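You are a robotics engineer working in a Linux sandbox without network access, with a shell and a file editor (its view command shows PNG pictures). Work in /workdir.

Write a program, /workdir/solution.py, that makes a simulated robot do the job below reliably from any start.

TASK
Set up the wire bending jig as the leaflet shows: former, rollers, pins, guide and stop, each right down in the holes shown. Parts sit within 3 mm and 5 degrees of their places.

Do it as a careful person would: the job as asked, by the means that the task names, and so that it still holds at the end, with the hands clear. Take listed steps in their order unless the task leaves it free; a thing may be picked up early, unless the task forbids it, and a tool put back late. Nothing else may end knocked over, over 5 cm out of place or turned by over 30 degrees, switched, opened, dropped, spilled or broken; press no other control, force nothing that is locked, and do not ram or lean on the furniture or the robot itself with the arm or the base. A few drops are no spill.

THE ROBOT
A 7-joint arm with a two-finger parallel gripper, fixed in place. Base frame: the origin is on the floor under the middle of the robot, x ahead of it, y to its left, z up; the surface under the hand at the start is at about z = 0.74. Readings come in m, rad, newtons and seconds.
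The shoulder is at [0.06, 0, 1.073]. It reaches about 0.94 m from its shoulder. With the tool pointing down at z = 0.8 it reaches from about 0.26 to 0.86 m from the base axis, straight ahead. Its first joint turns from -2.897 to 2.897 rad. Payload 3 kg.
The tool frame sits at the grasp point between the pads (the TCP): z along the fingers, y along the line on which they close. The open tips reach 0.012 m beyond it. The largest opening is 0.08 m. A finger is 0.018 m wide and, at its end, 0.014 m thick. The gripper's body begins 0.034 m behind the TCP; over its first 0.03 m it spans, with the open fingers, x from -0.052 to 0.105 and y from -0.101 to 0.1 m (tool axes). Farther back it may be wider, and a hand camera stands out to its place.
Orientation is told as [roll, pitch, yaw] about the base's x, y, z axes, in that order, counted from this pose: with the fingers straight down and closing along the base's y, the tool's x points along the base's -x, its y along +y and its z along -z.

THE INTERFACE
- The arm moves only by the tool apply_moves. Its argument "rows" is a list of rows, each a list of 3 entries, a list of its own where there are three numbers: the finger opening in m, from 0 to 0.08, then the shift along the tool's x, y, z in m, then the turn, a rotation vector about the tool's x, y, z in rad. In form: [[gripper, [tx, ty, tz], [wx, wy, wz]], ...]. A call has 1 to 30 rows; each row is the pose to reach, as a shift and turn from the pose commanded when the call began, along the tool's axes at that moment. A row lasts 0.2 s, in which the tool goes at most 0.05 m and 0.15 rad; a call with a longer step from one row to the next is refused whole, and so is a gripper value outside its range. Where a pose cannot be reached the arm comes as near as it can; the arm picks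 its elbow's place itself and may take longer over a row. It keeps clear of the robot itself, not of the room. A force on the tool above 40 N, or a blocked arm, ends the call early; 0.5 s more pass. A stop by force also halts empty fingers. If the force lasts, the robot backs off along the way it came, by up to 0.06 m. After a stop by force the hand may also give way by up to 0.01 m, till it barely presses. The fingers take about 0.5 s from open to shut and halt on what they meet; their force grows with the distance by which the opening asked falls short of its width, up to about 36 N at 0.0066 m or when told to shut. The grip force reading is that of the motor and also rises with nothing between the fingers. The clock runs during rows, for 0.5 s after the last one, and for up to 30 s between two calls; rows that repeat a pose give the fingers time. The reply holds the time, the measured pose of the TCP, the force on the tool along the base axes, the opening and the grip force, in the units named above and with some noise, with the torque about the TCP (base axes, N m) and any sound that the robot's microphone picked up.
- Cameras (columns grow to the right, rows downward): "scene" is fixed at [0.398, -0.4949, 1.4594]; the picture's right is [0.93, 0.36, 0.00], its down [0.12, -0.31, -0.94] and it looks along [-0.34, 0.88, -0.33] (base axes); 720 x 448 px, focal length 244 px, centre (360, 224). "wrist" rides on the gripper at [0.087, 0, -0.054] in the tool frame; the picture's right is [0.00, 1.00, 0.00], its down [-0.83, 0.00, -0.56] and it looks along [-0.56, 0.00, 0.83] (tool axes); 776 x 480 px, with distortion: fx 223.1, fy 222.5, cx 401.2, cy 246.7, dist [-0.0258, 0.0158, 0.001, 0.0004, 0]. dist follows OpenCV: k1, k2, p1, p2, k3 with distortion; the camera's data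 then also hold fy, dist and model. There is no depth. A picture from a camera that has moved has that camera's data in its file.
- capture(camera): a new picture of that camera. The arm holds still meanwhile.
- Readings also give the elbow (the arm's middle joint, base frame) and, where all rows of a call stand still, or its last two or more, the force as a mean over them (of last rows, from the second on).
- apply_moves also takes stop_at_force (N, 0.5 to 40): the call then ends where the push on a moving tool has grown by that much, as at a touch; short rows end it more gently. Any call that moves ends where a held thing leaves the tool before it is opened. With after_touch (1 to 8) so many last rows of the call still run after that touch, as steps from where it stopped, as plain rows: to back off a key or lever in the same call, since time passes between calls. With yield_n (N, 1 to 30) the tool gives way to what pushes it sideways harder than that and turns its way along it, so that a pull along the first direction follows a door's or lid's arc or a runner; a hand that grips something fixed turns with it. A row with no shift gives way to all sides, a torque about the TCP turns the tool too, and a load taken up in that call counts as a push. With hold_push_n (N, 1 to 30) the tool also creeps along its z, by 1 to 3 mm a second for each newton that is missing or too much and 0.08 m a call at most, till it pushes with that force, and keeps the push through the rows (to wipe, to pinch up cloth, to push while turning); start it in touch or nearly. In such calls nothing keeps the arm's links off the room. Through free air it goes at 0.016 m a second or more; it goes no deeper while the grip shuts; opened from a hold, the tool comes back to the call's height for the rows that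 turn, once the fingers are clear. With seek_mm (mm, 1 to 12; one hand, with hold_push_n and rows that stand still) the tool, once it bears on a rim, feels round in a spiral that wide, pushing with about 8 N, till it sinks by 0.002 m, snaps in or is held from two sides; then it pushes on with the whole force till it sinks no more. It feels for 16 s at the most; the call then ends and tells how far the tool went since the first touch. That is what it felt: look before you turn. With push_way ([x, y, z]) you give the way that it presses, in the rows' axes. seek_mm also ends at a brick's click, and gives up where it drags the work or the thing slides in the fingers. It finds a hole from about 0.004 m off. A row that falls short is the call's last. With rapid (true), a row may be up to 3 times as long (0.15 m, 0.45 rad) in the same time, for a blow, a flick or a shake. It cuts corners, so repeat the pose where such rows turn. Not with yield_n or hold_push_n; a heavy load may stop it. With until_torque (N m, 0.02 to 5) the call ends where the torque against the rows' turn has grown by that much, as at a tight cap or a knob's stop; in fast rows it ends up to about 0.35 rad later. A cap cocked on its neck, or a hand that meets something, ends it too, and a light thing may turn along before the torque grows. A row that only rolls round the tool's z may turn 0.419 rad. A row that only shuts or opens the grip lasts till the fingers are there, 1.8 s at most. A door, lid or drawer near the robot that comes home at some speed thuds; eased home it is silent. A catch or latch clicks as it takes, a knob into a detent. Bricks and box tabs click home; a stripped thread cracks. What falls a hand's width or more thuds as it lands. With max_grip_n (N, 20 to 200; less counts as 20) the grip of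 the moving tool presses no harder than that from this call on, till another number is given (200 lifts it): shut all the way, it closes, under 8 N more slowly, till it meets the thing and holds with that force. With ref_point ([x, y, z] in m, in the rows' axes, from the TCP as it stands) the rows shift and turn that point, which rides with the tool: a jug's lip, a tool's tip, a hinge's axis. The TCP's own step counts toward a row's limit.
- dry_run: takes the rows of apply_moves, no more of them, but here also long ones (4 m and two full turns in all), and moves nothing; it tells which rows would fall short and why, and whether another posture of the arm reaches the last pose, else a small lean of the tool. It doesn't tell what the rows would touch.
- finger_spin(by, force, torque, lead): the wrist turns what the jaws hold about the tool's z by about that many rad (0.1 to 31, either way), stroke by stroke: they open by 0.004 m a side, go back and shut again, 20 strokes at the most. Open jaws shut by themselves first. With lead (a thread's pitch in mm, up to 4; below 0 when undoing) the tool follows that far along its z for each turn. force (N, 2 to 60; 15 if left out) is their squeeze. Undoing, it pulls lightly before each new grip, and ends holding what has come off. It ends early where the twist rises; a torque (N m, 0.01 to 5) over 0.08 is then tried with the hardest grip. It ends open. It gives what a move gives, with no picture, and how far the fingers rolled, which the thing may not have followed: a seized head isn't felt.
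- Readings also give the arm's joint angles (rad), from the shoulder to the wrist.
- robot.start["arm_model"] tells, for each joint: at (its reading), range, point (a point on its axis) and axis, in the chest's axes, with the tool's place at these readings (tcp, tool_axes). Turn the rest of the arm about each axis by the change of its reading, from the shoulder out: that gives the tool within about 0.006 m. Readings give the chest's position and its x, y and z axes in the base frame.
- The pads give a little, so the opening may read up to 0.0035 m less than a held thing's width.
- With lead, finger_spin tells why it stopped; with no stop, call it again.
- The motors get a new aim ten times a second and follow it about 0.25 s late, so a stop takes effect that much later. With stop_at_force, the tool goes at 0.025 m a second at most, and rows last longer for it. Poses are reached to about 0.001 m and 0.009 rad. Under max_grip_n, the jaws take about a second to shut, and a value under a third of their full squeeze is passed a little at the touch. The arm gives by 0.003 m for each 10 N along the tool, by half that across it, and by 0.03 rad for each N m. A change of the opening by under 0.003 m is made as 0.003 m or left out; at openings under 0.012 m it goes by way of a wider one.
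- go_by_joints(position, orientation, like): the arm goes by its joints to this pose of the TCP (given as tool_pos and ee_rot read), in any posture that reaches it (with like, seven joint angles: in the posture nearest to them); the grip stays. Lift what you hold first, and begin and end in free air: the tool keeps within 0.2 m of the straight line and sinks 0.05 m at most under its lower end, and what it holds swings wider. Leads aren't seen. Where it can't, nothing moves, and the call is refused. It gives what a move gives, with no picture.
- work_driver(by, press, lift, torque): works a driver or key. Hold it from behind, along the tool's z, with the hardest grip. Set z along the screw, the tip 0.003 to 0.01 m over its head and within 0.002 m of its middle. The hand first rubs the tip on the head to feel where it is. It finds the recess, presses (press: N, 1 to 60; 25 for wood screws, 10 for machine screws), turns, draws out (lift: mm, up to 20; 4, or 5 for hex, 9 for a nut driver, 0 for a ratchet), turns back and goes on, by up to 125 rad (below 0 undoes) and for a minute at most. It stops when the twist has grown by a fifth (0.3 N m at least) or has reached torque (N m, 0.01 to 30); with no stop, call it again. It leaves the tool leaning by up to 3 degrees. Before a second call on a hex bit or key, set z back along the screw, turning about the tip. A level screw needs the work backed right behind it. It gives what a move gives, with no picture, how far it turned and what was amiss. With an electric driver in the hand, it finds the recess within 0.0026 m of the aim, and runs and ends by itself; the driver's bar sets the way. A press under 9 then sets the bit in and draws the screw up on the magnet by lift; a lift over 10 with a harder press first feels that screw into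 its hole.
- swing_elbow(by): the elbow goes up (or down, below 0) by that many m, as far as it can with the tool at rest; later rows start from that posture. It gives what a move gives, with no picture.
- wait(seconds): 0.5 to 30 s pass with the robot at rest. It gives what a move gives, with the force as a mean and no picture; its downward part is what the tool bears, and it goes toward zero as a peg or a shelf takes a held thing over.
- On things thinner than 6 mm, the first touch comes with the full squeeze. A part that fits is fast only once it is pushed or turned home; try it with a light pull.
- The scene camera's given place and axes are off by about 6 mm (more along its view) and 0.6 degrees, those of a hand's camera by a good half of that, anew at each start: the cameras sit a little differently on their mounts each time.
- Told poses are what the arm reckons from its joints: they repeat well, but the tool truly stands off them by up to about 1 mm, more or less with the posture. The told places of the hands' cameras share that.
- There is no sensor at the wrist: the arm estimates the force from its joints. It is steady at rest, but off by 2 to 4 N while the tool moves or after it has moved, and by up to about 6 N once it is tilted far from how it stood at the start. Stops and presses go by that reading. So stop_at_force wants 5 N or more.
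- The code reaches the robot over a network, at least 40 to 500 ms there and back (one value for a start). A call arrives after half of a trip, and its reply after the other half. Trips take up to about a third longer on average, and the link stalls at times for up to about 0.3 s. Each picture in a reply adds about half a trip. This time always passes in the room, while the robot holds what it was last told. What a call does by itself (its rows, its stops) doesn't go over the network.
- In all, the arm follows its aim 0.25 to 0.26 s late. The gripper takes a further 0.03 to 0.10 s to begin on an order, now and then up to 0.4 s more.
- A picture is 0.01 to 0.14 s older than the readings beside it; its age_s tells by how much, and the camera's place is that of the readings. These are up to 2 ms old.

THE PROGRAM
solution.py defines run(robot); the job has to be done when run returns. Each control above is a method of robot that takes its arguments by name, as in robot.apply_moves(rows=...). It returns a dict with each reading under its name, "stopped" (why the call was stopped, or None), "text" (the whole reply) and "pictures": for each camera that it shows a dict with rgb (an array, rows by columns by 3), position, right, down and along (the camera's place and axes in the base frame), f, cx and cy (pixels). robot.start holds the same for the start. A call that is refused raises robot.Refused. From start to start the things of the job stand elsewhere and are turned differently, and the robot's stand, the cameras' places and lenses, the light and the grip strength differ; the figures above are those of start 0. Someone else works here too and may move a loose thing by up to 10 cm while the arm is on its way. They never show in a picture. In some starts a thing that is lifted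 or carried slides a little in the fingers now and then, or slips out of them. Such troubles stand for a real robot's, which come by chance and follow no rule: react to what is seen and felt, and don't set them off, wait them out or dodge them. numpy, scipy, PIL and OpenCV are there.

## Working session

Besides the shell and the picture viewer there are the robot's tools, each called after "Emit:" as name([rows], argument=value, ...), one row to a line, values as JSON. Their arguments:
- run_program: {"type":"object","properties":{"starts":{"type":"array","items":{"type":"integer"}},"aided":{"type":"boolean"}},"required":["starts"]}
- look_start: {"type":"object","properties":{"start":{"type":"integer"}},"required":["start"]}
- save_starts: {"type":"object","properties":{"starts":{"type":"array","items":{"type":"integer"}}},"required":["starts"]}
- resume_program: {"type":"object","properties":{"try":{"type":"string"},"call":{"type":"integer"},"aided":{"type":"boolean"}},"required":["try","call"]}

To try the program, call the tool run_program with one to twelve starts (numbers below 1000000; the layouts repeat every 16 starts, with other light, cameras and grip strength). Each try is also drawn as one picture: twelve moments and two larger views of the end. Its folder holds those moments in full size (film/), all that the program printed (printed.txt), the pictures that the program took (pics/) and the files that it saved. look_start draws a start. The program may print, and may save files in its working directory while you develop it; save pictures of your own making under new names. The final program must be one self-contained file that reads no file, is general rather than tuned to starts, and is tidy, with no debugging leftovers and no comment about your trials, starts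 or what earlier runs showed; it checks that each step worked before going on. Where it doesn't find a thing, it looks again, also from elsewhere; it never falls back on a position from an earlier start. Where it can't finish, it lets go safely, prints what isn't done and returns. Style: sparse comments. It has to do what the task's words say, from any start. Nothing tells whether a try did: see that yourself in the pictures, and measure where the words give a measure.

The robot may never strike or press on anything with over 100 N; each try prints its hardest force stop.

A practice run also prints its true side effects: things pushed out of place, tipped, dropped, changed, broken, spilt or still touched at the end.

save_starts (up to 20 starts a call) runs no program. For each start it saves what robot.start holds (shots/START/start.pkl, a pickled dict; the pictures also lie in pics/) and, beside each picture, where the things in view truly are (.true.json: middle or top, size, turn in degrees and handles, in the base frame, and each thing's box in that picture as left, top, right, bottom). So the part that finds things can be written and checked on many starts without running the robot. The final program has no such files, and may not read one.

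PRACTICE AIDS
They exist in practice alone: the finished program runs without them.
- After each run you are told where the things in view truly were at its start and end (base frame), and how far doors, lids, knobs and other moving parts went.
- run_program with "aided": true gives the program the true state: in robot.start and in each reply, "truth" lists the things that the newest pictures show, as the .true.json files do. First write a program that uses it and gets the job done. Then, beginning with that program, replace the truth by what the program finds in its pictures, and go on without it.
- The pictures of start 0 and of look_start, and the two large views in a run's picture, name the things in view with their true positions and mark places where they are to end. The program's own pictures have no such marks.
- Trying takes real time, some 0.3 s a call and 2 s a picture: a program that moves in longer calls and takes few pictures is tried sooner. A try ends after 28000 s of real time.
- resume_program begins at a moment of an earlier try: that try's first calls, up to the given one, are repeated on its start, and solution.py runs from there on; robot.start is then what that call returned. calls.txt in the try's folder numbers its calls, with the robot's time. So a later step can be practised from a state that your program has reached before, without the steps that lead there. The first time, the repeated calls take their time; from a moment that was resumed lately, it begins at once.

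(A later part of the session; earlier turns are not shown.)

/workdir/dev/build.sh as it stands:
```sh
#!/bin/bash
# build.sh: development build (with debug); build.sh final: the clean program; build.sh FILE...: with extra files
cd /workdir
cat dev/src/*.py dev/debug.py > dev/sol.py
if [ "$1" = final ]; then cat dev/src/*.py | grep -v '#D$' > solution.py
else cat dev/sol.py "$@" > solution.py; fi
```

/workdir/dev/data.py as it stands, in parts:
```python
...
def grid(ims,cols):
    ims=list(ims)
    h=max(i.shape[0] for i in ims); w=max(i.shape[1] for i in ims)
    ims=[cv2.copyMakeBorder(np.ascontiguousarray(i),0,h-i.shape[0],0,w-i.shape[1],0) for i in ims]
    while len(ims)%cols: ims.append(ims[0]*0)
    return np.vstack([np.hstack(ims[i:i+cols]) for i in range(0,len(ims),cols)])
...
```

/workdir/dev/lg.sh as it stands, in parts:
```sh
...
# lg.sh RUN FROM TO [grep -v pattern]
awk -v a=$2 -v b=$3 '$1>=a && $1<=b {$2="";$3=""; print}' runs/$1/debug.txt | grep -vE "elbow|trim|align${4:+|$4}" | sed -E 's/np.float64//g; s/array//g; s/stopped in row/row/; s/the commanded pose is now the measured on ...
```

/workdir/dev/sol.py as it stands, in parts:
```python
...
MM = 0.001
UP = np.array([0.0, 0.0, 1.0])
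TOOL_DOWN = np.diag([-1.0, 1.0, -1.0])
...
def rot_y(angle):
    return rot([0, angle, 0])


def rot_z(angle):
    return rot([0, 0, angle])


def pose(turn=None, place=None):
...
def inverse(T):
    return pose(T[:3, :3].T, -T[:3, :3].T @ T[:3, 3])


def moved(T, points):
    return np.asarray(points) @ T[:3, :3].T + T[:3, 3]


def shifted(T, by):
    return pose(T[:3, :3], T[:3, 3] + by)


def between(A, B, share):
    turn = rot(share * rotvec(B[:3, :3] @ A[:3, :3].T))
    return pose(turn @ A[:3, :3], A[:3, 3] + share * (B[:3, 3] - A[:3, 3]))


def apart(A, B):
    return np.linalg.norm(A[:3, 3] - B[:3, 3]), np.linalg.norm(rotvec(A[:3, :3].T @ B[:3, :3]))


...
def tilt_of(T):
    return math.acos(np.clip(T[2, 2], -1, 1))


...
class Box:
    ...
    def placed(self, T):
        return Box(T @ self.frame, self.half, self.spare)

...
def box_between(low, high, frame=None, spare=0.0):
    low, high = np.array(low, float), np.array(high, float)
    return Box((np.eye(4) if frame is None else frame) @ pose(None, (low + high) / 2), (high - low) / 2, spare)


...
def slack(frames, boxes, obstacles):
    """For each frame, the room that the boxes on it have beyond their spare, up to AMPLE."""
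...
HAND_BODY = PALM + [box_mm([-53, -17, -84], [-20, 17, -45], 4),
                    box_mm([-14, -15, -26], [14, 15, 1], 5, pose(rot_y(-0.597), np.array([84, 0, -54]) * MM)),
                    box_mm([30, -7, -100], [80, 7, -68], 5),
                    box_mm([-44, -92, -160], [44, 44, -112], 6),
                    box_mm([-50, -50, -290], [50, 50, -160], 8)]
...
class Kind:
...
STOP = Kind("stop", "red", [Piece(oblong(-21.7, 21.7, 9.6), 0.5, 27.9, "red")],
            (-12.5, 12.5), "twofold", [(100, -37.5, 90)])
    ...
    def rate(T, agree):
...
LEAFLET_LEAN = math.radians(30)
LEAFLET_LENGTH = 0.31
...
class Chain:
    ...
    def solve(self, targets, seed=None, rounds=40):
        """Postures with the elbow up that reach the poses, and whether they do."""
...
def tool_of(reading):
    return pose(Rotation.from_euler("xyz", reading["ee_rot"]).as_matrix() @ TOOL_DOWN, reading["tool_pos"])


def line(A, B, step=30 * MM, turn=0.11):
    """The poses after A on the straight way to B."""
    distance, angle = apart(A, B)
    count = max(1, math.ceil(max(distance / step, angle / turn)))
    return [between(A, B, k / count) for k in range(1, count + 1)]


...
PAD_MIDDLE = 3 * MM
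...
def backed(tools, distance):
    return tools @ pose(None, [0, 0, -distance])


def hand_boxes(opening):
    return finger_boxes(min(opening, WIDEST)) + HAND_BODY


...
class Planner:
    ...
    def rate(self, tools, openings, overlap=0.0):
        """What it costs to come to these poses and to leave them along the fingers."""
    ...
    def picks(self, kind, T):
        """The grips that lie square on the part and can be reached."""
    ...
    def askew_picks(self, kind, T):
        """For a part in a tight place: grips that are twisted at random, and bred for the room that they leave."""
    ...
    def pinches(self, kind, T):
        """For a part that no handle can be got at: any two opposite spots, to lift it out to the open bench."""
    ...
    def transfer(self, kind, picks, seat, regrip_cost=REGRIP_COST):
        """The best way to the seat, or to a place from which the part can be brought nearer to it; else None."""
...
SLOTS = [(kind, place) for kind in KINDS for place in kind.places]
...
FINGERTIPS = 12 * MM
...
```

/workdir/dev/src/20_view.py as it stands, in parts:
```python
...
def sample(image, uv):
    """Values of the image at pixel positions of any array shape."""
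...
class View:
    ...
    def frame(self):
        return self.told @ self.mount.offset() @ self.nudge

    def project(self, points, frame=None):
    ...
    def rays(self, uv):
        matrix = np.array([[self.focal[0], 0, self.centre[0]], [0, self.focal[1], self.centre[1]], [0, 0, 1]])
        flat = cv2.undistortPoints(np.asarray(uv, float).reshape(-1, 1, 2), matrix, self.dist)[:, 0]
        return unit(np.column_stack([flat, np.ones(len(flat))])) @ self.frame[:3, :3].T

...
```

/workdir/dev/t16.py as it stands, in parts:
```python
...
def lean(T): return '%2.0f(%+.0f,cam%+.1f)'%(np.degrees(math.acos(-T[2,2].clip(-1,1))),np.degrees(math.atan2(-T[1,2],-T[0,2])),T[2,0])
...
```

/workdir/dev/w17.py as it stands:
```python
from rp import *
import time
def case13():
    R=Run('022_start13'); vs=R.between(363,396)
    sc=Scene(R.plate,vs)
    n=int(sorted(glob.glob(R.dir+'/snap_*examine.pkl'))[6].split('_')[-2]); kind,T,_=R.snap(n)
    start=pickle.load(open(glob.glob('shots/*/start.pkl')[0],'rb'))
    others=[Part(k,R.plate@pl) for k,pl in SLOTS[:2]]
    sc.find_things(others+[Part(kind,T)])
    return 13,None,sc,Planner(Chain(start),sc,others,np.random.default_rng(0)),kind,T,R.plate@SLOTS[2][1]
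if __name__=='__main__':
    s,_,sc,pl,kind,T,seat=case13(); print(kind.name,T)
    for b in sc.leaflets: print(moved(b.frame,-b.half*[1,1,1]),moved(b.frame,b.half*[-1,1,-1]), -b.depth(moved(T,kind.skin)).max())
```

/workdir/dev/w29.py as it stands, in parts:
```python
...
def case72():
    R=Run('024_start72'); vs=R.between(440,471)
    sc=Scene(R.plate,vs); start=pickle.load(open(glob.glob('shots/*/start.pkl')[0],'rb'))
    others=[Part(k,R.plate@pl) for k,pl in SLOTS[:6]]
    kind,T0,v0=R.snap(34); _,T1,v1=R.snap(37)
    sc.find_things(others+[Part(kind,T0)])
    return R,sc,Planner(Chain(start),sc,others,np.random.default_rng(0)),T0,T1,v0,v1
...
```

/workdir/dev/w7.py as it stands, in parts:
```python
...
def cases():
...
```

View /workdir/v/a.png

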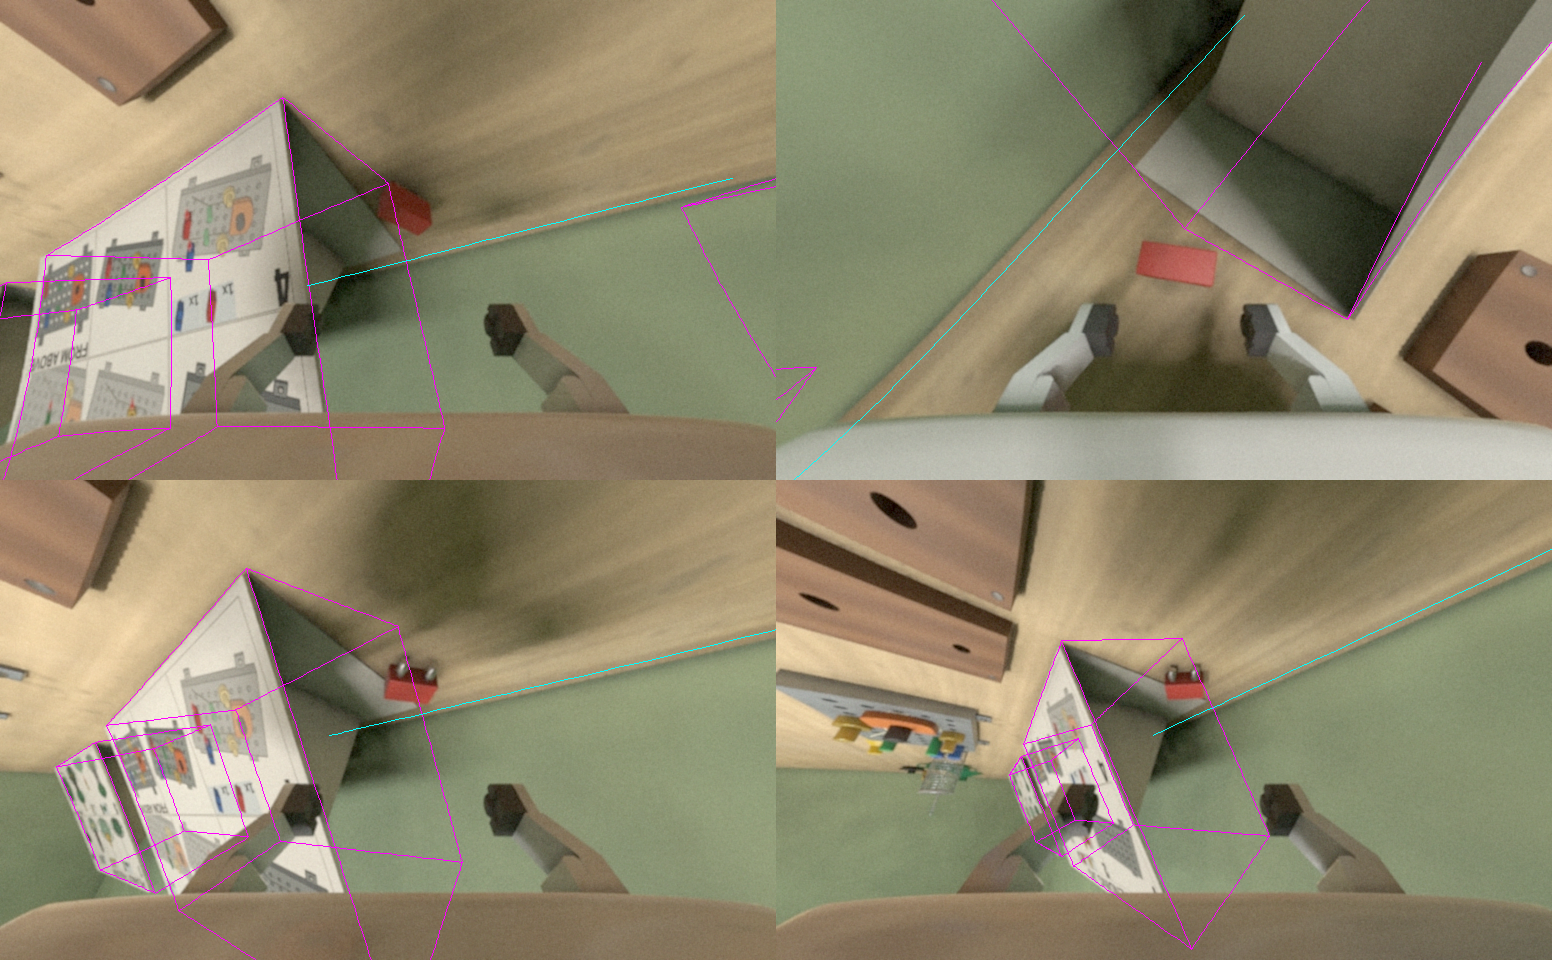

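```bash
cd /workdir && ls /tmp/src_0*; grep -n -A32 "def push" /tmp/src_020/70_plan.py; grep -n -A22 "def nudge" /tmp/src_020/80_job.py; grep -c . runs/021_start*/solution.py; f=$(ls runs/021_start*/solution.py | head -1); grep -n -A36 "    def push" $f | head -60;  grep -n -A22 "def nudge" $f | head -30; cat dev/w7.py
```

```text
/tmp/src_018:
10_head.py
20_view.py
30_plate.py
40_parts.py
45_fit.py
50_scene.py
60_arm.py
70_plan.py
80_job.py

/tmp/src_019:
10_head.py
20_view.py
30_plate.py
40_parts.py
45_fit.py
50_scene.py
60_arm.py
70_plan.py
80_job.py

/tmp/src_020:
10_head.py
20_view.py
30_plate.py
40_parts.py
45_fit.py
50_scene.py
60_arm.py
70_plan.py
80_job.py

/tmp/src_023:
10_head.py
20_view.py
30_plate.py
40_parts.py
45_fit.py
50_scene.py
60_arm.py
70_plan.py
80_job.py
223:    def push(self, kind, T):
224-        """Poses between which the shut fingers slide a part that cannot be gripped to where it can; else None."""
225-        points, boxes = moved(T, kind.skin), [box.placed(T) for box in kind.boxes]
226-        if any(block.depth(points).max() > PEG_LENGTH / 2 for block in self.scene.blocks):
227-            return None
228-        turns = [pose(rot_z(yaw) @ rot_y(pitch) @ TOOL_DOWN)
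229-                 for yaw in np.radians(range(0, 360, 30)) for pitch in (0, -0.35, -0.7)]
230-        for length, heading in itertools.product((0.035, 0.07, 0.12), self.chance.permutation(24) * math.pi / 12):
231-            way = rot_z(heading)[:, 0]
232-            steps = np.linspace(0, length, 8)[:, None] * way
233-            room = slack([shifted(T, step + 3 * MM * UP) for step in steps], kind.boxes, self.obstacles)
234-            if room.min() < min(room[0], 0) - MM:
235-                continue
236-            tip = moved(T, kind.middle)
237-            tip = tip - (((tip - points) @ way).max() + 8 * MM) * way
238-            tip[2] = points[:, 2].min() + 13 * MM
239-            ends = np.array([shifted(backed(turn, 7 * MM), tip) for turn in turns])
240-            starts = pose(None, -14 * MM * way) @ ends
241-            cost = np.where((slack(starts, hand_boxes(0), boxes) > 0) & (slack(ends, HAND_BODY, boxes) > 0), 0, np.inf)
242-            for tools in (starts, *(pose(None, step) @ ends for step in steps[1::2])):
243-                k = np.flatnonzero(np.isfinite(cost))
244-                cost[k] += self.rate(tools[k], 0 * k)
245-            if np.isfinite(cost).any() and self.picks(kind, shifted(T, steps[-1])):
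246-                return starts[cost.argmin()], shifted(ends[cost.argmin()], steps[-1])
247-        return None
248-
249-    def stages(self, kind, seat, lying):
250-        """Where a part may be left, the best first: further grips, whether in holes, and the places."""
251-        if seat is not None:
252-            yield 0, True, self.vacant(kind, [seat], -3 * MM)
253-            yield 1, True, self.spare_holes(kind)
254-        for k, rest in enumerate(RESTS[kind]):
255-            yield 3.5 + 0.3 * k if k else 1.7, False, self.spare_bench(kind, rot(np.radians([*rest, 0])))
331:    def nudge(self, start, end):
332-        arm = self.arm
333-        arm.grip(0)
334-        self.travel(backed(start, BACK_OFF))
335-        if not arm.go(start, 4 * MM, stop_at_force=TOUCH):
336-            arm.go(end, 4 * MM, stop_at_force=TOUCH)
337-        dbg('nudged', (arm.tool[:3, 3] - end[:3, 3]) * 1000, arm.reading['stopped'])  #D
338-        self.go(backed(arm.aim, BACK_OFF), roughly=True, step=8 * MM)
339-
340-    def advance(self, slot, tries):
341-        """Brings a part into that place or a step nearer to it, or clears away one that lies there."""
342-        kind, seat = SLOTS[slot][0], self.seat(slot)
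343-        spares = [part for part in self.loose if part.kind is kind]
344-        if not spares:
345-            raise Retry(f"no {kind.name} is to be seen")
346-        part = min(spares, key=lambda part: np.linalg.norm(part.centre - seat[:3, 3]))
347-        for other in self.loose:
348-            if other is not part and slack(seat, kind.boxes, other.boxes)[0] < -3 * MM:
349-                part, kind, seat = other, other.kind, None
350-                break
351-        self.examine(part)
352-        if part in self.seated:
353-            return
runs/021_start1/solution.py:1742
runs/021_start12/solution.py:1742
runs/021_start15/solution.py:1742
runs/021_start4/solution.py:1742
runs/021_start7/solution.py:1742
runs/021_start9/solution.py:1742
1464:    def push(self, kind, T):
1465-        """Poses between which the shut fingers slide a part that cannot be gripped to where it can; else None."""
1466-        points, boxes = moved(T, kind.skin), [box.placed(T) for box in kind.boxes]
1467-        if any(block.depth(points).max() > PEG_LENGTH / 2 for block in self.scene.blocks):
1468-            return None
1469-        turns = [pose(rot_z(yaw) @ rot_y(pitch) @ TOOL_DOWN)
1470-                 for yaw in np.radians(range(0, 360, 30)) for pitch in (0, -0.35, -0.7)]
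1471-        for length, heading in itertools.product((0.035, 0.07, 0.12), self.chance.permutation(24) * math.pi / 12):
1472-            way = rot_z(heading)[:, 0]
1473-            steps = np.linspace(0, length, 8)[:, None] * way
1474-            room = slack([shifted(T, step + 3 * MM * UP) for step in steps], kind.boxes, self.obstacles)
1475-            if room.min() < min(room[0], 0) - MM:
1476-                continue
1477-            tip = moved(T, kind.middle)
1478-            tip = tip - (((tip - points) @ way).max() + 8 * MM) * way
1479-            tip[2] = points[:, 2].min() + 13 * MM
1480-            ends = np.array([shifted(backed(turn, 7 * MM), tip) for turn in turns])
1481-            starts = pose(None, -14 * MM * way) @ ends
1482-            cost = np.where((slack(starts, hand_boxes(0), boxes) > 0) & (slack(ends, HAND_BODY, boxes) > 0), 0, np.inf)
1483-            for tools in (starts, *(pose(None, step) @ ends for step in steps[1::2])):
1484-                k = np.flatnonzero(np.isfinite(cost))
1485-                cost[k] += self.rate(tools[k], 0 * k)
1486-            if np.isfinite(cost).any() and self.picks(kind, shifted(T, steps[-1])):
1487-                return starts[cost.argmin()], shifted(ends[cost.argmin()], steps[-1])
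1488-        return None
1489-
1490-    def stages(self, kind, seat, lying):
1491-        """Where a part may be left, the best first: further grips, whether in holes, and the places."""
1492-        if seat is not None:
1493-            yield 0, True, self.vacant(kind, [seat], -3 * MM)
1494-            yield 1, True, self.spare_holes(kind)
1495-        for k, rest in enumerate(RESTS[kind]):
1496-            yield 3.5 + 0.3 * k if k else 1.7, False, self.spare_bench(kind, rot(np.radians([*rest, 0])))
1497-        yield 7, False, self.spare_bench(kind, lying[:3, :3])
1498-
1499-    def regrips_from(self, kind, T, stages):
1500-        """The grips still needed by way of the first of these stages that can be reached from T."""
1906:    def nudge(self, start, end):
1907-        arm = self.arm
1908-        arm.grip(0)
1909-        self.travel(backed(start, BACK_OFF))
1910-        if not arm.go(start, 4 * MM, stop_at_force=TOUCH):
1911-            arm.go(end, 4 * MM, stop_at_force=TOUCH)
1912-        dbg('nudged', (arm.tool[:3, 3] - end[:3, 3]) * 1000, arm.reading['stopped'])  #D
1913-        self.go(backed(arm.aim, BACK_OFF), roughly=True, step=8 * MM)
1914-
1915-    def advance(self, slot, tries):
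1916-        """Brings a part into that place or a step nearer to it, or clears away one that lies there."""
1917-        kind, seat = SLOTS[slot][0], self.seat(slot)
1918-        spares = [part for part in self.loose if part.kind is kind]
1919-        if not spares:
1920-            raise Retry(f"no {kind.name} is to be seen")
1921-        part = min(spares, key=lambda part: np.linalg.norm(part.centre - seat[:3, 3]))
1922-        for other in self.loose:
1923-            if other is not part and slack(seat, kind.boxes, other.boxes)[0] < -3 * MM:
1924-                part, kind, seat = other, other.kind, None
1925-                break
1926-        self.examine(part)
1927-        if part in self.seated:
1928-            return
from t16 import *
def cases():
    last=None
    for f in sorted(glob.glob('/tmp/fails_*.pkl')):
        for s,slot,T in pickle.load(open(f,'rb')):
            if s!=last:
                D=load(s); vs=D['views']['survey']+D['views']['cal']; sc=Scene(D['plate'],vs); ch=Chain(D['start'])
                base=[Part(KN[t['name']],poses[s,k]) for k,t in enumerate(D['parts'])]; sc.find_things(base); last=s
            kind=SLOTS[slot][0]
            others=[Part(k,D['plate']@pl) for k,pl in SLOTS[:slot]]+[p for p in base if KINDS.index(p.kind)>KINDS.index(kind)]
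            yield s,D,sc,Planner(ch,sc,others,np.random.default_rng(0)),kind,T,D['plate']@SLOTS[slot][1]
if __name__=='__main__':
  for s,D,sc,pl,kind,T,seat in cases():
    c=moved(T,kind.middle)
    near={n:'%.0f'%(1000*min([max(-b.depth(moved(T,kind.skin)).max(),0) for b in B]+[1])) for n,B in dict(plate=sc.blocks[:1],rack=sc.blocks[1:],leaf=sc.leaflets,thing=sc.things,part=[b for p in pl.others for b in p.boxes]).items()}
    P=pl.picks(kind,T); A=pl.askew_picks(kind,T)
    print(s,kind.name,'t%.0f'%np.degrees(tilt_of(T)),'r %.2f'%np.hypot(*c[:2]),(c-D['plate'][:3,3]),{k:v for k,v in near.items() if int(v)<70},'picks',len(P),len(A),'down ok',pl.chain.solve(pose(TOOL_DOWN,c))[1][0],flush=True)
```

```bash
cd /workdir && cat > dev/w30.py <<'E'
from w29 import *
import w7
from w17 import case13
def rake(self,kind,T):
    points,centre=moved(T,kind.skin),moved(T,kind.middle); boxes=[box.placed(T) for box in kind.boxes]
    found=[]
    for heading in np.arange(24)*math.pi/12:
        way=rot_z(heading)[:,0]; steps=np.linspace(0,0.05,6)[:,None]*way
        room=slack([shifted(T,step+3*MM*UP) for step in steps],kind.boxes,self.obstacles)
        if room.min()<min(room[0],0)-MM: continue
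        angles=self.chance.uniform([-0.4,-1.1,-math.pi],[0.4,1.1,math.pi],(600,3))
        tools=np.tile(np.eye(4),(600,1,1)); tools[:,:3,:3]=Rotation.from_euler('xyz',angles).as_matrix()@TOOL_DOWN
        tip=centre-((centre-points)@way).max()*way; tip[2]=points[:,2].min()
        tools[:,:3,3]=tip+self.chance.uniform(12,30,(600,1))*MM*-way+self.chance.uniform(5,12,(600,1))*MM*UP
        tools=backed(tools,FINGERTIPS)
        ok=(slack(tools,hand_boxes(0),boxes)>0)&(slack(backed(tools,0.02),hand_boxes(0),boxes)>0)&(slack(pose(None,0.02*way)@tools,HAND_BODY,boxes)>0)
        cost=np.where(ok,0,np.inf)
        for step in np.linspace(0,0.065,4):
            k=np.flatnonzero(np.isfinite(cost)); cost[k]+=self.rate(pose(None,step*way)@tools[k],0*k)
        if np.isfinite(cost).any():
            found.append((round(np.degrees(heading)),int(np.isfinite(cost).sum()),round(cost.min(),1),lean(tools[cost.argmin()]),len(self.picks(kind,shifted(T,steps[-1])))))
    return found
if __name__=='__main__':
    R,sc,pl,T0,T1,v0,v1=case72()
    for T in (T0,T1):
        t0=time.time(); print(rake(pl,STOP,T),time.time()-t0)
    for s,D,sc,pl,kind,T,seat in itertools.chain([case13()],w7.cases()):
        c=moved(T,kind.middle)
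        if pl.picks(kind,T) or pl.askew_picks(kind,T): continue
        Q=pl.pinches(kind,T)
        print(s,kind.name,'t%.0f'%np.degrees(tilt_of(T)),'r %.2f'%np.hypot(*c[:2]),'pinch',len(Q),rake(pl,kind,T),flush=True)
E
ls /tmp/fails_*; timeout 560 python dev/w30.py | sed 's/np.float64//g' | cut -c1-420
```

```text
/tmp/fails_1.pkl
/tmp/fails_11.pkl
/tmp/fails_12.pkl
/tmp/fails_2.pkl
[] 0.6635081768035889
[] 0.5469043254852295
13 roller t111 r 0.80 pinch 40 []
17 stop t180 r 0.79 pinch 40 [(270, 1, (1.0), ' 3(-143,cam-0.1)', 0)]
18 roller t111 r 0.76 pinch 22 [(90, 1, (3.8), '20(+170,cam+0.3)', 0), (270, 5, (0.7), ' 8(+173,cam-0.1)', 0)]
19 former t90 r 0.76 pinch 8 []
19 former t117 r 0.78 pinch 39 [(90, 1, (2.8), '12(-103,cam-0.0)', 0), (105, 2, (1.8), '12(-167,cam-0.2)', 10)]
21 guide t90 r 0.87 pinch 0 []
23 roller t180 r 0.65 pinch 1 []
18 roller t111 r 0.78 pinch 40 [(0, 7, (2.5), '18(+73,cam-0.3)', 0), (15, 4, (3.1), '31(+100,cam-0.5)', 0), (30, 2, (4.0), '25(+134,cam-0.3)', 13), (150, 3, (1.7), '24(+71,cam-0.4)', 2), (165, 3, (2.3), '24(+85,cam-0.4)', 0), (180, 5, (2.2), '24(+58,cam-0.4)', 0), (195, 7, (2.2), '19(+90,cam-0.3)', 0), (210, 8, (2.1), '29(+107,cam-0.5)', 0), (315, 5, (3.2), '23(+96,cam-0.4)', 0), (330, 5, (2.3), '28(+100,cam-0.5)', 0
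20 roller t111 r 0.90 pinch 0 []
26 stop t90 r 1.02 pinch 0 []
26 former t180 r 0.66 pinch 40 [(0, 9, (2.7), ' 5(+104,cam+0.0)', 0), (180, 17, (1.5), ' 9(+89,cam-0.1)', 36)]
28 roller t111 r 0.78 pinch 40 [(75, 4, (1.4), '22(+167,cam+0.4)', 0), (90, 6, (1.4), '12(-167,cam-0.2)', 0), (105, 6, (1.5), '10(-160,cam-0.1)', 0), (120, 1, (2.8), '16(-138,cam-0.2)', 2), (225, 1, (4.5), '23(+125,cam-0.1)', 0), (240, 2, (2.3), '28(-164,cam+0.5)', 4), (255, 8, (0.4), ' 9(+167,cam-0.2)', 0), (270, 11, (0.7), ' 8(+164,cam-0.1)', 0), (285, 9, (0.6), ' 9(+154,cam-0.1)', 0)]
17 guide t90 r 0.91 pinch 1 []
19 roller t180 r 0.81 pinch 8 []
21 roller t111 r 0.77 pinch 40 [(315, 5, (0.8), ' 3(-143,cam-0.1)', 0)]
21 former t117 r 0.56 pinch 40 [(135, 3, (2.9), '13(-62,cam-0.1)', 36), (150, 4, (1.8), ' 9(-39,cam-0.0)', 38), (180, 1, (2.7), '18(-46,cam-0.3)', 32)]
25 stop t180 r 0.70 pinch 23 [(240, 2, (3.5), '30(+142,cam+0.5)', 10), (255, 1, (1.9), ' 7(+39,cam-0.1)', 3), (270, 4, (1.2), '13(+104,cam-0.2)', 1), (300, 1, (5.4), '22(-163,cam+0.0)', 0)]
25 pin t180 r 0.81 pinch 0 []
29 guide t90 r 0.95 pinch 0 []
31 former t180 r 0.85 pinch 3 []
31 roller t0 r 0.91 pinch 0 []
25 guide t0 r 0.88 pinch 0 []
28 pin t180 r 0.69 pinch 2 []
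29 roller t111 r 0.73 pinch 40 []
30 pin t0 r 0.74 pinch 0 []
```

```bash
cd /workdir && cat > dev/w31.py <<'E'
from w29 import *
R,sc,pl,T0,T1,v0,v1=case72()
b=sc.leaflets[1]; F=b.frame@pose(None,b.half*[-1,1,-1])@pose(rot_y(-LEAFLET_LEAN))   # origin: front foot, left end; x back, z up
print(F)
v=R.between(500,506)[0]
def hit(v,uv,axis,val):
    e=moved(inverse(F),v.frame[:3,3]); r=v.rays([uv])[0]@F[:3,:3]; return (e+r*(val-e[axis])/r[axis])*1000
for uv in [(1137-776,168),(1350-776,316),(1212-776,100),(1400-776,213)]: print(uv,hit(v,uv,2,0.003).round())
ims=[]
for v in R.between(410,420)[1:2]+R.between(425,432)[:1]+R.between(500,506)[:1]+R.between(550,562)[:1]:
  for y in (-0.005,-0.1):
    g=np.stack(np.meshgrid(np.arange(-0.02,0.22,0.0006),[y],np.arange(0.3,-0.02,-0.0006),indexing='ij'),-1)[:,0].transpose(1,0,2)
    im=(255*(sample(v.image,v.project(moved(F,g)))[...,::-1]/255)**0.5).astype(np.uint8).copy()
    for x in range(0,201,50): cv2.line(im,(int((x+20)/0.6),0),(int((x+20)/0.6),533),(0,0,255))
    for z in range(0,301,50): cv2.line(im,(0,int((300-z)/0.6)),(400,int((300-z)/0.6)),(0,0,255))
    ims.append(im)
cv2.imwrite('v/a.png',grid(ims,4))
E
python dev/w31.py
```

```text
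[[ 1.   -0.03  0.    0.77]
 [ 0.03  1.   -0.    0.18]
 [ 0.    0.    1.    0.74]
 [ 0.    0.    0.    1.  ]]
(361, 168) [191.  -0.   3.]
(574, 316) [ 1. -2.  3.]
(436, 100) [179. -88.   3.]
(624, 213) [ 11. -85.   3.]
```

View /workdir/v/a.png

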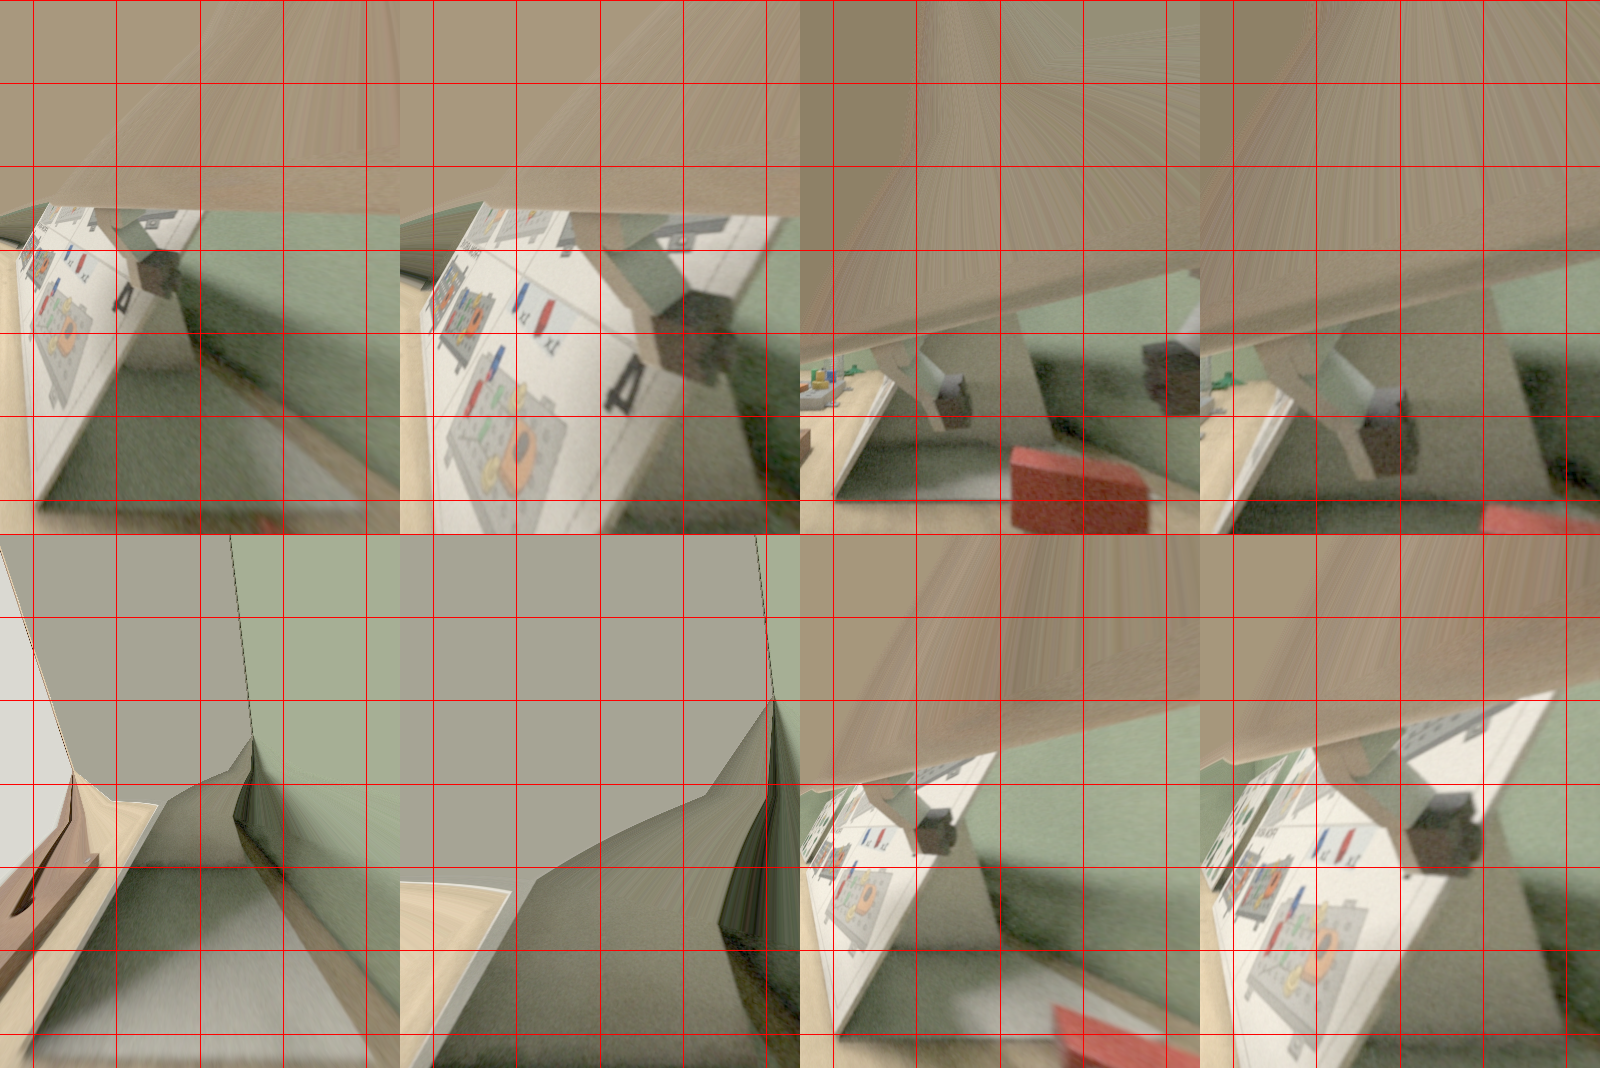

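```bash
cd /workdir && cat > dev/w32.py <<'E'
from w29 import *
import w7
def hollow(b):
    F=b.frame@pose(None,b.half*[-1,0,-1]); w=b.half[1]; G=F@pose(rot_y(-LEAFLET_LEAN))
    inset=max(w-0.21,0)+0.078
    return [box_between([0,-w,0],[0.010,w,LEAFLET_LENGTH],F),box_between([0,-w+inset,0],[0.17,w-inset,LEAFLET_LENGTH],F),box_between([0,-w,0],[0.195,w,0.005],G)]
def mod(pl,sc):
    pl.obstacles=[b for b in pl.obstacles if b not in sc.leaflets]+[x for b in sc.leaflets for x in hollow(b)]
if __name__=='__main__':
    R,sc,pl,T0,T1,v0,v1=case72(); mod(pl,sc)
    for T in (T0,T1):
        P=sorted(pl.picks(STOP,T),key=lambda p:p.cost); A=pl.askew_picks(STOP,T); Q=pl.pinches(STOP,T)
        print('t%.0f'%np.degrees(tilt_of(T)),len(P),len(A),len(Q),[(p.handle.axis,lean(p.tool),round(float(p.cost),2)) for p in P[:3]+A[:3]+Q[:3]],flush=True)
    for s,D,sc,pl,kind,T,seat in w7.cases():
        c=moved(T,kind.middle)
        if pl.picks(kind,T) or pl.askew_picks(kind,T) or pl.pinches(kind,T): continue
        mod(pl,sc)
        print(s,kind.name,'t%.0f'%np.degrees(tilt_of(T)),'r %.2f'%np.hypot(*c[:2]),len(pl.picks(kind,T)),len(pl.askew_picks(kind,T)),len(pl.pinches(kind,T)),flush=True)
E
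timeout 560 python dev/w32.py
```

```text
t0 0 40 1 [('x', '33(+140,cam-0.5)', 1.79), ('x', '34(+140,cam-0.5)', 1.79), ('x', '30(+143,cam-0.4)', 1.79), (None, '53(+134,cam+0.8)', 2.31)]
t90 0 0 0 []
21 guide t90 r 0.87 0 0 0
20 roller t111 r 0.90 0 0 0
26 stop t90 r 1.02 0 0 0
25 pin t180 r 0.81 0 0 0
29 guide t90 r 0.95 0 0 0
31 roller t0 r 0.91 0 3 0
25 guide t0 r 0.88 0 0 0
30 pin t0 r 0.74 0 0 0
```

```bash
cd /workdir && cat > dev/w33.py <<'E'
from w29 import *
import sol
R,sc,pl,T0,T1,v0,v1=case72()
tw=sol.twisted
for W in (0,20,60,200):
    def twisted(kind,T,pick,twist):
        p=tw(kind,T,pick,twist)
        return p and p._replace(cost=p.cost+W*apart(p.hold,inverse(p.tool)@T)[1]**2)
    sol.twisted=twisted
    for rep in range(2):
        A=pl.askew_picks(STOP,T0); w=pl.transfer(STOP,A,R.plate@SLOTS[6][1])
        for p in ([A[0],w.pick] if w else []):
            G=inverse(T0)@p.tool; j=pl.chain.solve(p.tool)[0][0]
            print(W,p.handle[:2],lean(p.tool),'c %.2f'%p.cost,'ask %.1f'%np.degrees(apart(p.hold,inverse(p.tool)@T0)[1]),'close',G[:3,1],'pad',moved(G,PAD_MIDDLE*UP)*1e3,'j',j,w.seats,flush=True)
print(pl.chain.low,pl.chain.high)
E
timeout 560 python dev/w33.py
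```

```text
0 (0, 24) 33(+140,cam-0.5) c 1.81 ask 11.4 close [-0.98 -0.03  0.19] pad [ 1.09 -4.4  23.76] j [ 0.5   1.38 -0.36  0.72 -0.23  0.82  1.68] True
0 (0, 24) 30(+141,cam-0.5) c 1.82 ask 11.9 close [-0.98 -0.    0.21] pad [ 1.26 -4.55 23.65] j [ 0.47  1.37 -0.32  0.72 -0.22  0.83  1.67] True
0 (0, 18) 30(+143,cam-0.5) c 1.81 ask 12.9 close [-0.97  0.01  0.22] pad [ 0.76 -4.87 17.56] j [ 0.49  1.39 -0.36  0.72 -0.16  0.8   1.68] True
0 (0, 18) 29(+143,cam-0.4) c 1.82 ask 13.7 close [-0.97  0.04  0.23] pad [ 0.71 -4.95 17.45] j [ 0.49  1.4  -0.37  0.71 -0.12  0.81  1.68] True
20 (0, 24) 36(+136,cam-0.6) c 2.41 ask 9.2 close [-0.99 -0.09  0.13] pad [ 0.6  -5.04 23.6 ] j [ 0.48  1.44 -0.33  0.6  -0.34  0.91  1.66] True
20 (0, 24) 34(+137,cam-0.5) c 2.42 ask 9.3 close [-0.99 -0.07  0.14] pad [ 0.65 -5.11 23.55] j [ 0.46  1.43 -0.28  0.62 -0.36  0.91  1.66] True
20 (0, 24) 37(+136,cam-0.6) c 2.43 ask 9.5 close [-0.99 -0.1   0.13] pad [ 0.63 -5.38 23.58] j [ 0.49  1.42 -0.33  0.65 -0.35  0.89  1.66] True
20 (0, 24) 32(+138,cam-0.5) c 2.46 ask 9.7 close [-0.99 -0.04  0.16] pad [ 0.84 -5.55 23.41] j [ 0.45  1.41 -0.26  0.63 -0.33  0.9   1.67] True
60 (0, 24) 32(+136,cam-0.5) c 3.41 ask 8.4 close [-0.99 -0.08  0.12] pad [ 0.6  -6.95 24.07] j [ 0.45  1.48 -0.29  0.5  -0.28  0.97  1.59] True
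60 (0, 24) 32(+136,cam-0.5) c 3.41 ask 8.4 close [-0.99 -0.08  0.12] pad [ 0.6  -6.95 24.07] j [ 0.45  1.48 -0.29  0.5  -0.28  0.97  1.59] True
60 (0, 24) 37(+135,cam-0.6) c 3.38 ask 8.7 close [-0.99 -0.09  0.12] pad [ 0.6  -6.4  24.01] j [ 0.47  1.47 -0.31  0.55 -0.37  0.95  1.65] True
60 (0, 24) 32(+136,cam-0.5) c 3.41 ask 8.6 close [-0.99 -0.06  0.14] pad [ 0.64 -5.73 23.28] j [ 0.44  1.48 -0.27  0.5  -0.32  0.97  1.62] True
200 (0, 24) 37(+134,cam-0.6) c 6.42 ask 8.3 close [-0.99 -0.09  0.12] pad [ 0.57 -7.81 22.62] j [ 0.48  1.5  -0.35  0.5  -0.32  0.98  1.65] True
200 (0, 24) 37(+134,cam-0.6) c 6.42 ask 8.3 close [-0.99 -0.09  0.12] pad [ 0.57 -7.81 22.62] j [ 0.48  1.5  -0.35  0.5  -0.32  0.98  1.65] True
200 (0, 24) 33(+136,cam-0.5) c 6.41 ask 8.4 close [-0.99 -0.08  0.12] pad [ 0.6  -7.39 23.75] j [ 0.43  1.48 -0.23  0.5  -0.36  0.98  1.61] True
200 (0, 24) 33(+136,cam-0.5) c 6.41 ask 8.4 close [-0.99 -0.08  0.12] pad [ 0.6  -7.39 23.75] j [ 0.43  1.48 -0.23  0.5  -0.36  0.98  1.61] True
[-2.86 -1.73 -2.86  0.1  -2.86 -0.58 -3.65] [2.86 1.73 2.86 3.04 2.86 3.12 2.08]
```

```bash
cd /workdir && awk '$2>498 && $2<516' runs/024_start72/calls.txt;  awk '$2>426 && $2<440' runs/024_start72/calls.txt; awk '$2>340 && $2<350' runs/024_start68/calls.txt; cat > dev/y1.py <<'E'


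def run(robot):
    print(sorted(robot.start.keys()))
    print(robot.start['text'][:400])
    T = tool_of(robot.start)
    up = (T[:3, :3].T @ UP)
    robot.capture(camera='wrist')
    for k in range(8):
        r = robot.apply_moves(rows=[[0, (up * 0.005).tolist(), [0, 0, 0]]] * 2)
        print(k, r['stopped'], r['grip_width'], r['grasp_force'], r['ft_force'], r['tool_pos'])
        if k % 2 == 0:
            robot.capture(camera='wrist')
E
bash dev/build.sh dev/y1.py
```

```text
277 500.3 s apply_moves
278 503.5 s apply_moves
279 503.6 s capture
280 506.8 s apply_moves
281 507.8 s apply_moves
282 509.4 s apply_moves
283 511.9 s apply_moves
284 513.4 s apply_moves
232 427.6 s apply_moves
233 429.2 s apply_moves
234 429.3 s capture
235 432.5 s apply_moves
236 433.5 s apply_moves
237 435.1 s apply_moves
238 436.7 s apply_moves
239 438.7 s apply_moves
177 341.9 s swing_elbow
178 347.1 s apply_moves
179 348.8 s wait
180 349.8 s swing_elbow
```

Emit:
resume_program(try="024_start72", call=282)

```text
start 72: the program ran to its end; ended at 518 s after 13 calls; force stops 0; side effects: none; picture: runs/025_start72/film.png
truly, at the start (base frame, m): bow former middle [0.685, 0.26, 0.768], turned -90.0 degrees; brass roller middle [0.722, 0.011, 0.764], turned -130.0 degrees; brass roller middle [0.635, 0.136, 0.768], turned -90.0 degrees; bending pin middle [0.41, 0.139, 0.764], turned -114.0 degrees; bending pin middle [0.581, 0.052, 0.764], turned -175.0 degrees; wire guide middle [0.61, 0.255, 0.765], turned -90.0 degrees; stop block middle [0.876, 0.225, 0.761], turned 31.0 degrees; wing nut middle [0.395, 0.601, 0.937], turned -90.0 degrees; scrap tray middle [0.51, 0.455, 0.752], turned -90.0 degrees; door rail middle [0.395, 0.69, 0.916],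 turned -90.0 degrees; rusty mesh middle [0.395, 0.69, 0.84], turned -90.0 degrees; hutch door frame middle [0.386, 0.69, 0.841], turned -90.0 degrees
truly, at the end (base frame, m): bow former middle [0.625, -0.121, 0.77], turned -89.0 degrees; brass roller middle [0.675, -0.163, 0.77], turned -142.0 degrees; brass roller middle [0.575, -0.163, 0.77], turned -92.0 degrees; bending pin middle [0.6, -0.213, 0.77], turned -156.0 degrees; bending pin middle [0.65, -0.213, 0.77], turned 106.0 degrees; wire guide middle [0.662, -0.263, 0.767], turned 180.0 degrees; stop block middle [0.898, 0.207, 0.751], turned 35.0 degrees; bending jig leaflet middle [0.872, -0.028, 0.873], turned -88.0 degrees; scrap tray middle [0.51, 0.455, 0.752], turned -90.0 degrees
['arm_model', 'chest axes', 'chest position', 'ee_rot', 'elbow', 'ft_force', 'grasp_force', 'grip_width', 'joint angles', "joints allow a turn about the tool's z of", 'mean force', 'pictures', 'stopped', 't', 'text', 'tool_pos', 'torque']
t: 509.4
tool_pos: [0.8723, 0.228, 0.7765]
ee_rot: [-0.117, 0.801, 2.201]
ft_force: [0.7, -3.5, 0.7]
mean force: [0.63, -3.69, 0.2]
torque: [-0.01, 0.25, 0.28]
grip_width: 0.0452
grasp_force: 24.9
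joint angles: [0.461, 1.428, -0.199, 0.654, -0.737, 0.906, -1.368]
elbow: [0.3581, 0.1297, 1.0379]
joints allow a turn about the tool's z of: [3.491, -2.269]
chest position: [-0.0, -0.0, 1.0729]
chest ax
0 None 0.0439 22.7 [0.5, -3.8, -4.2] [0.872, 0.2279, 0.7797]
1 None 0.0439 22.0 [1.3, -3.6, -3.5] [0.8718, 0.2282, 0.785]
2 None 0.0439 22.2 [0.8, -3.0, -4.5] [0.8722, 0.2281, 0.7908]
3 None 0.0439 22.4 [0.4, -4.5, -5.0] [0.8722, 0.2284, 0.7957]
4 None 0.0439 22.6 [1.7, -3.0, -5.4] [0.8722, 0.2283, 0.8001]
5 stopped in row 2: the held thing left the tool; the commanded pose is now the measured one 0.0 19.7 [0.4, -3.9, -2.0] [0.8726, 0.2286, 0.8064]
6 None 0.0 19.4 [0.9, -4.1, -2.7] [0.8724, 0.2285, 0.812]
7 None 0.0 19.0 [0.2, -4.1, -1.9] [0.8725, 0.2287, 0.8168]
```

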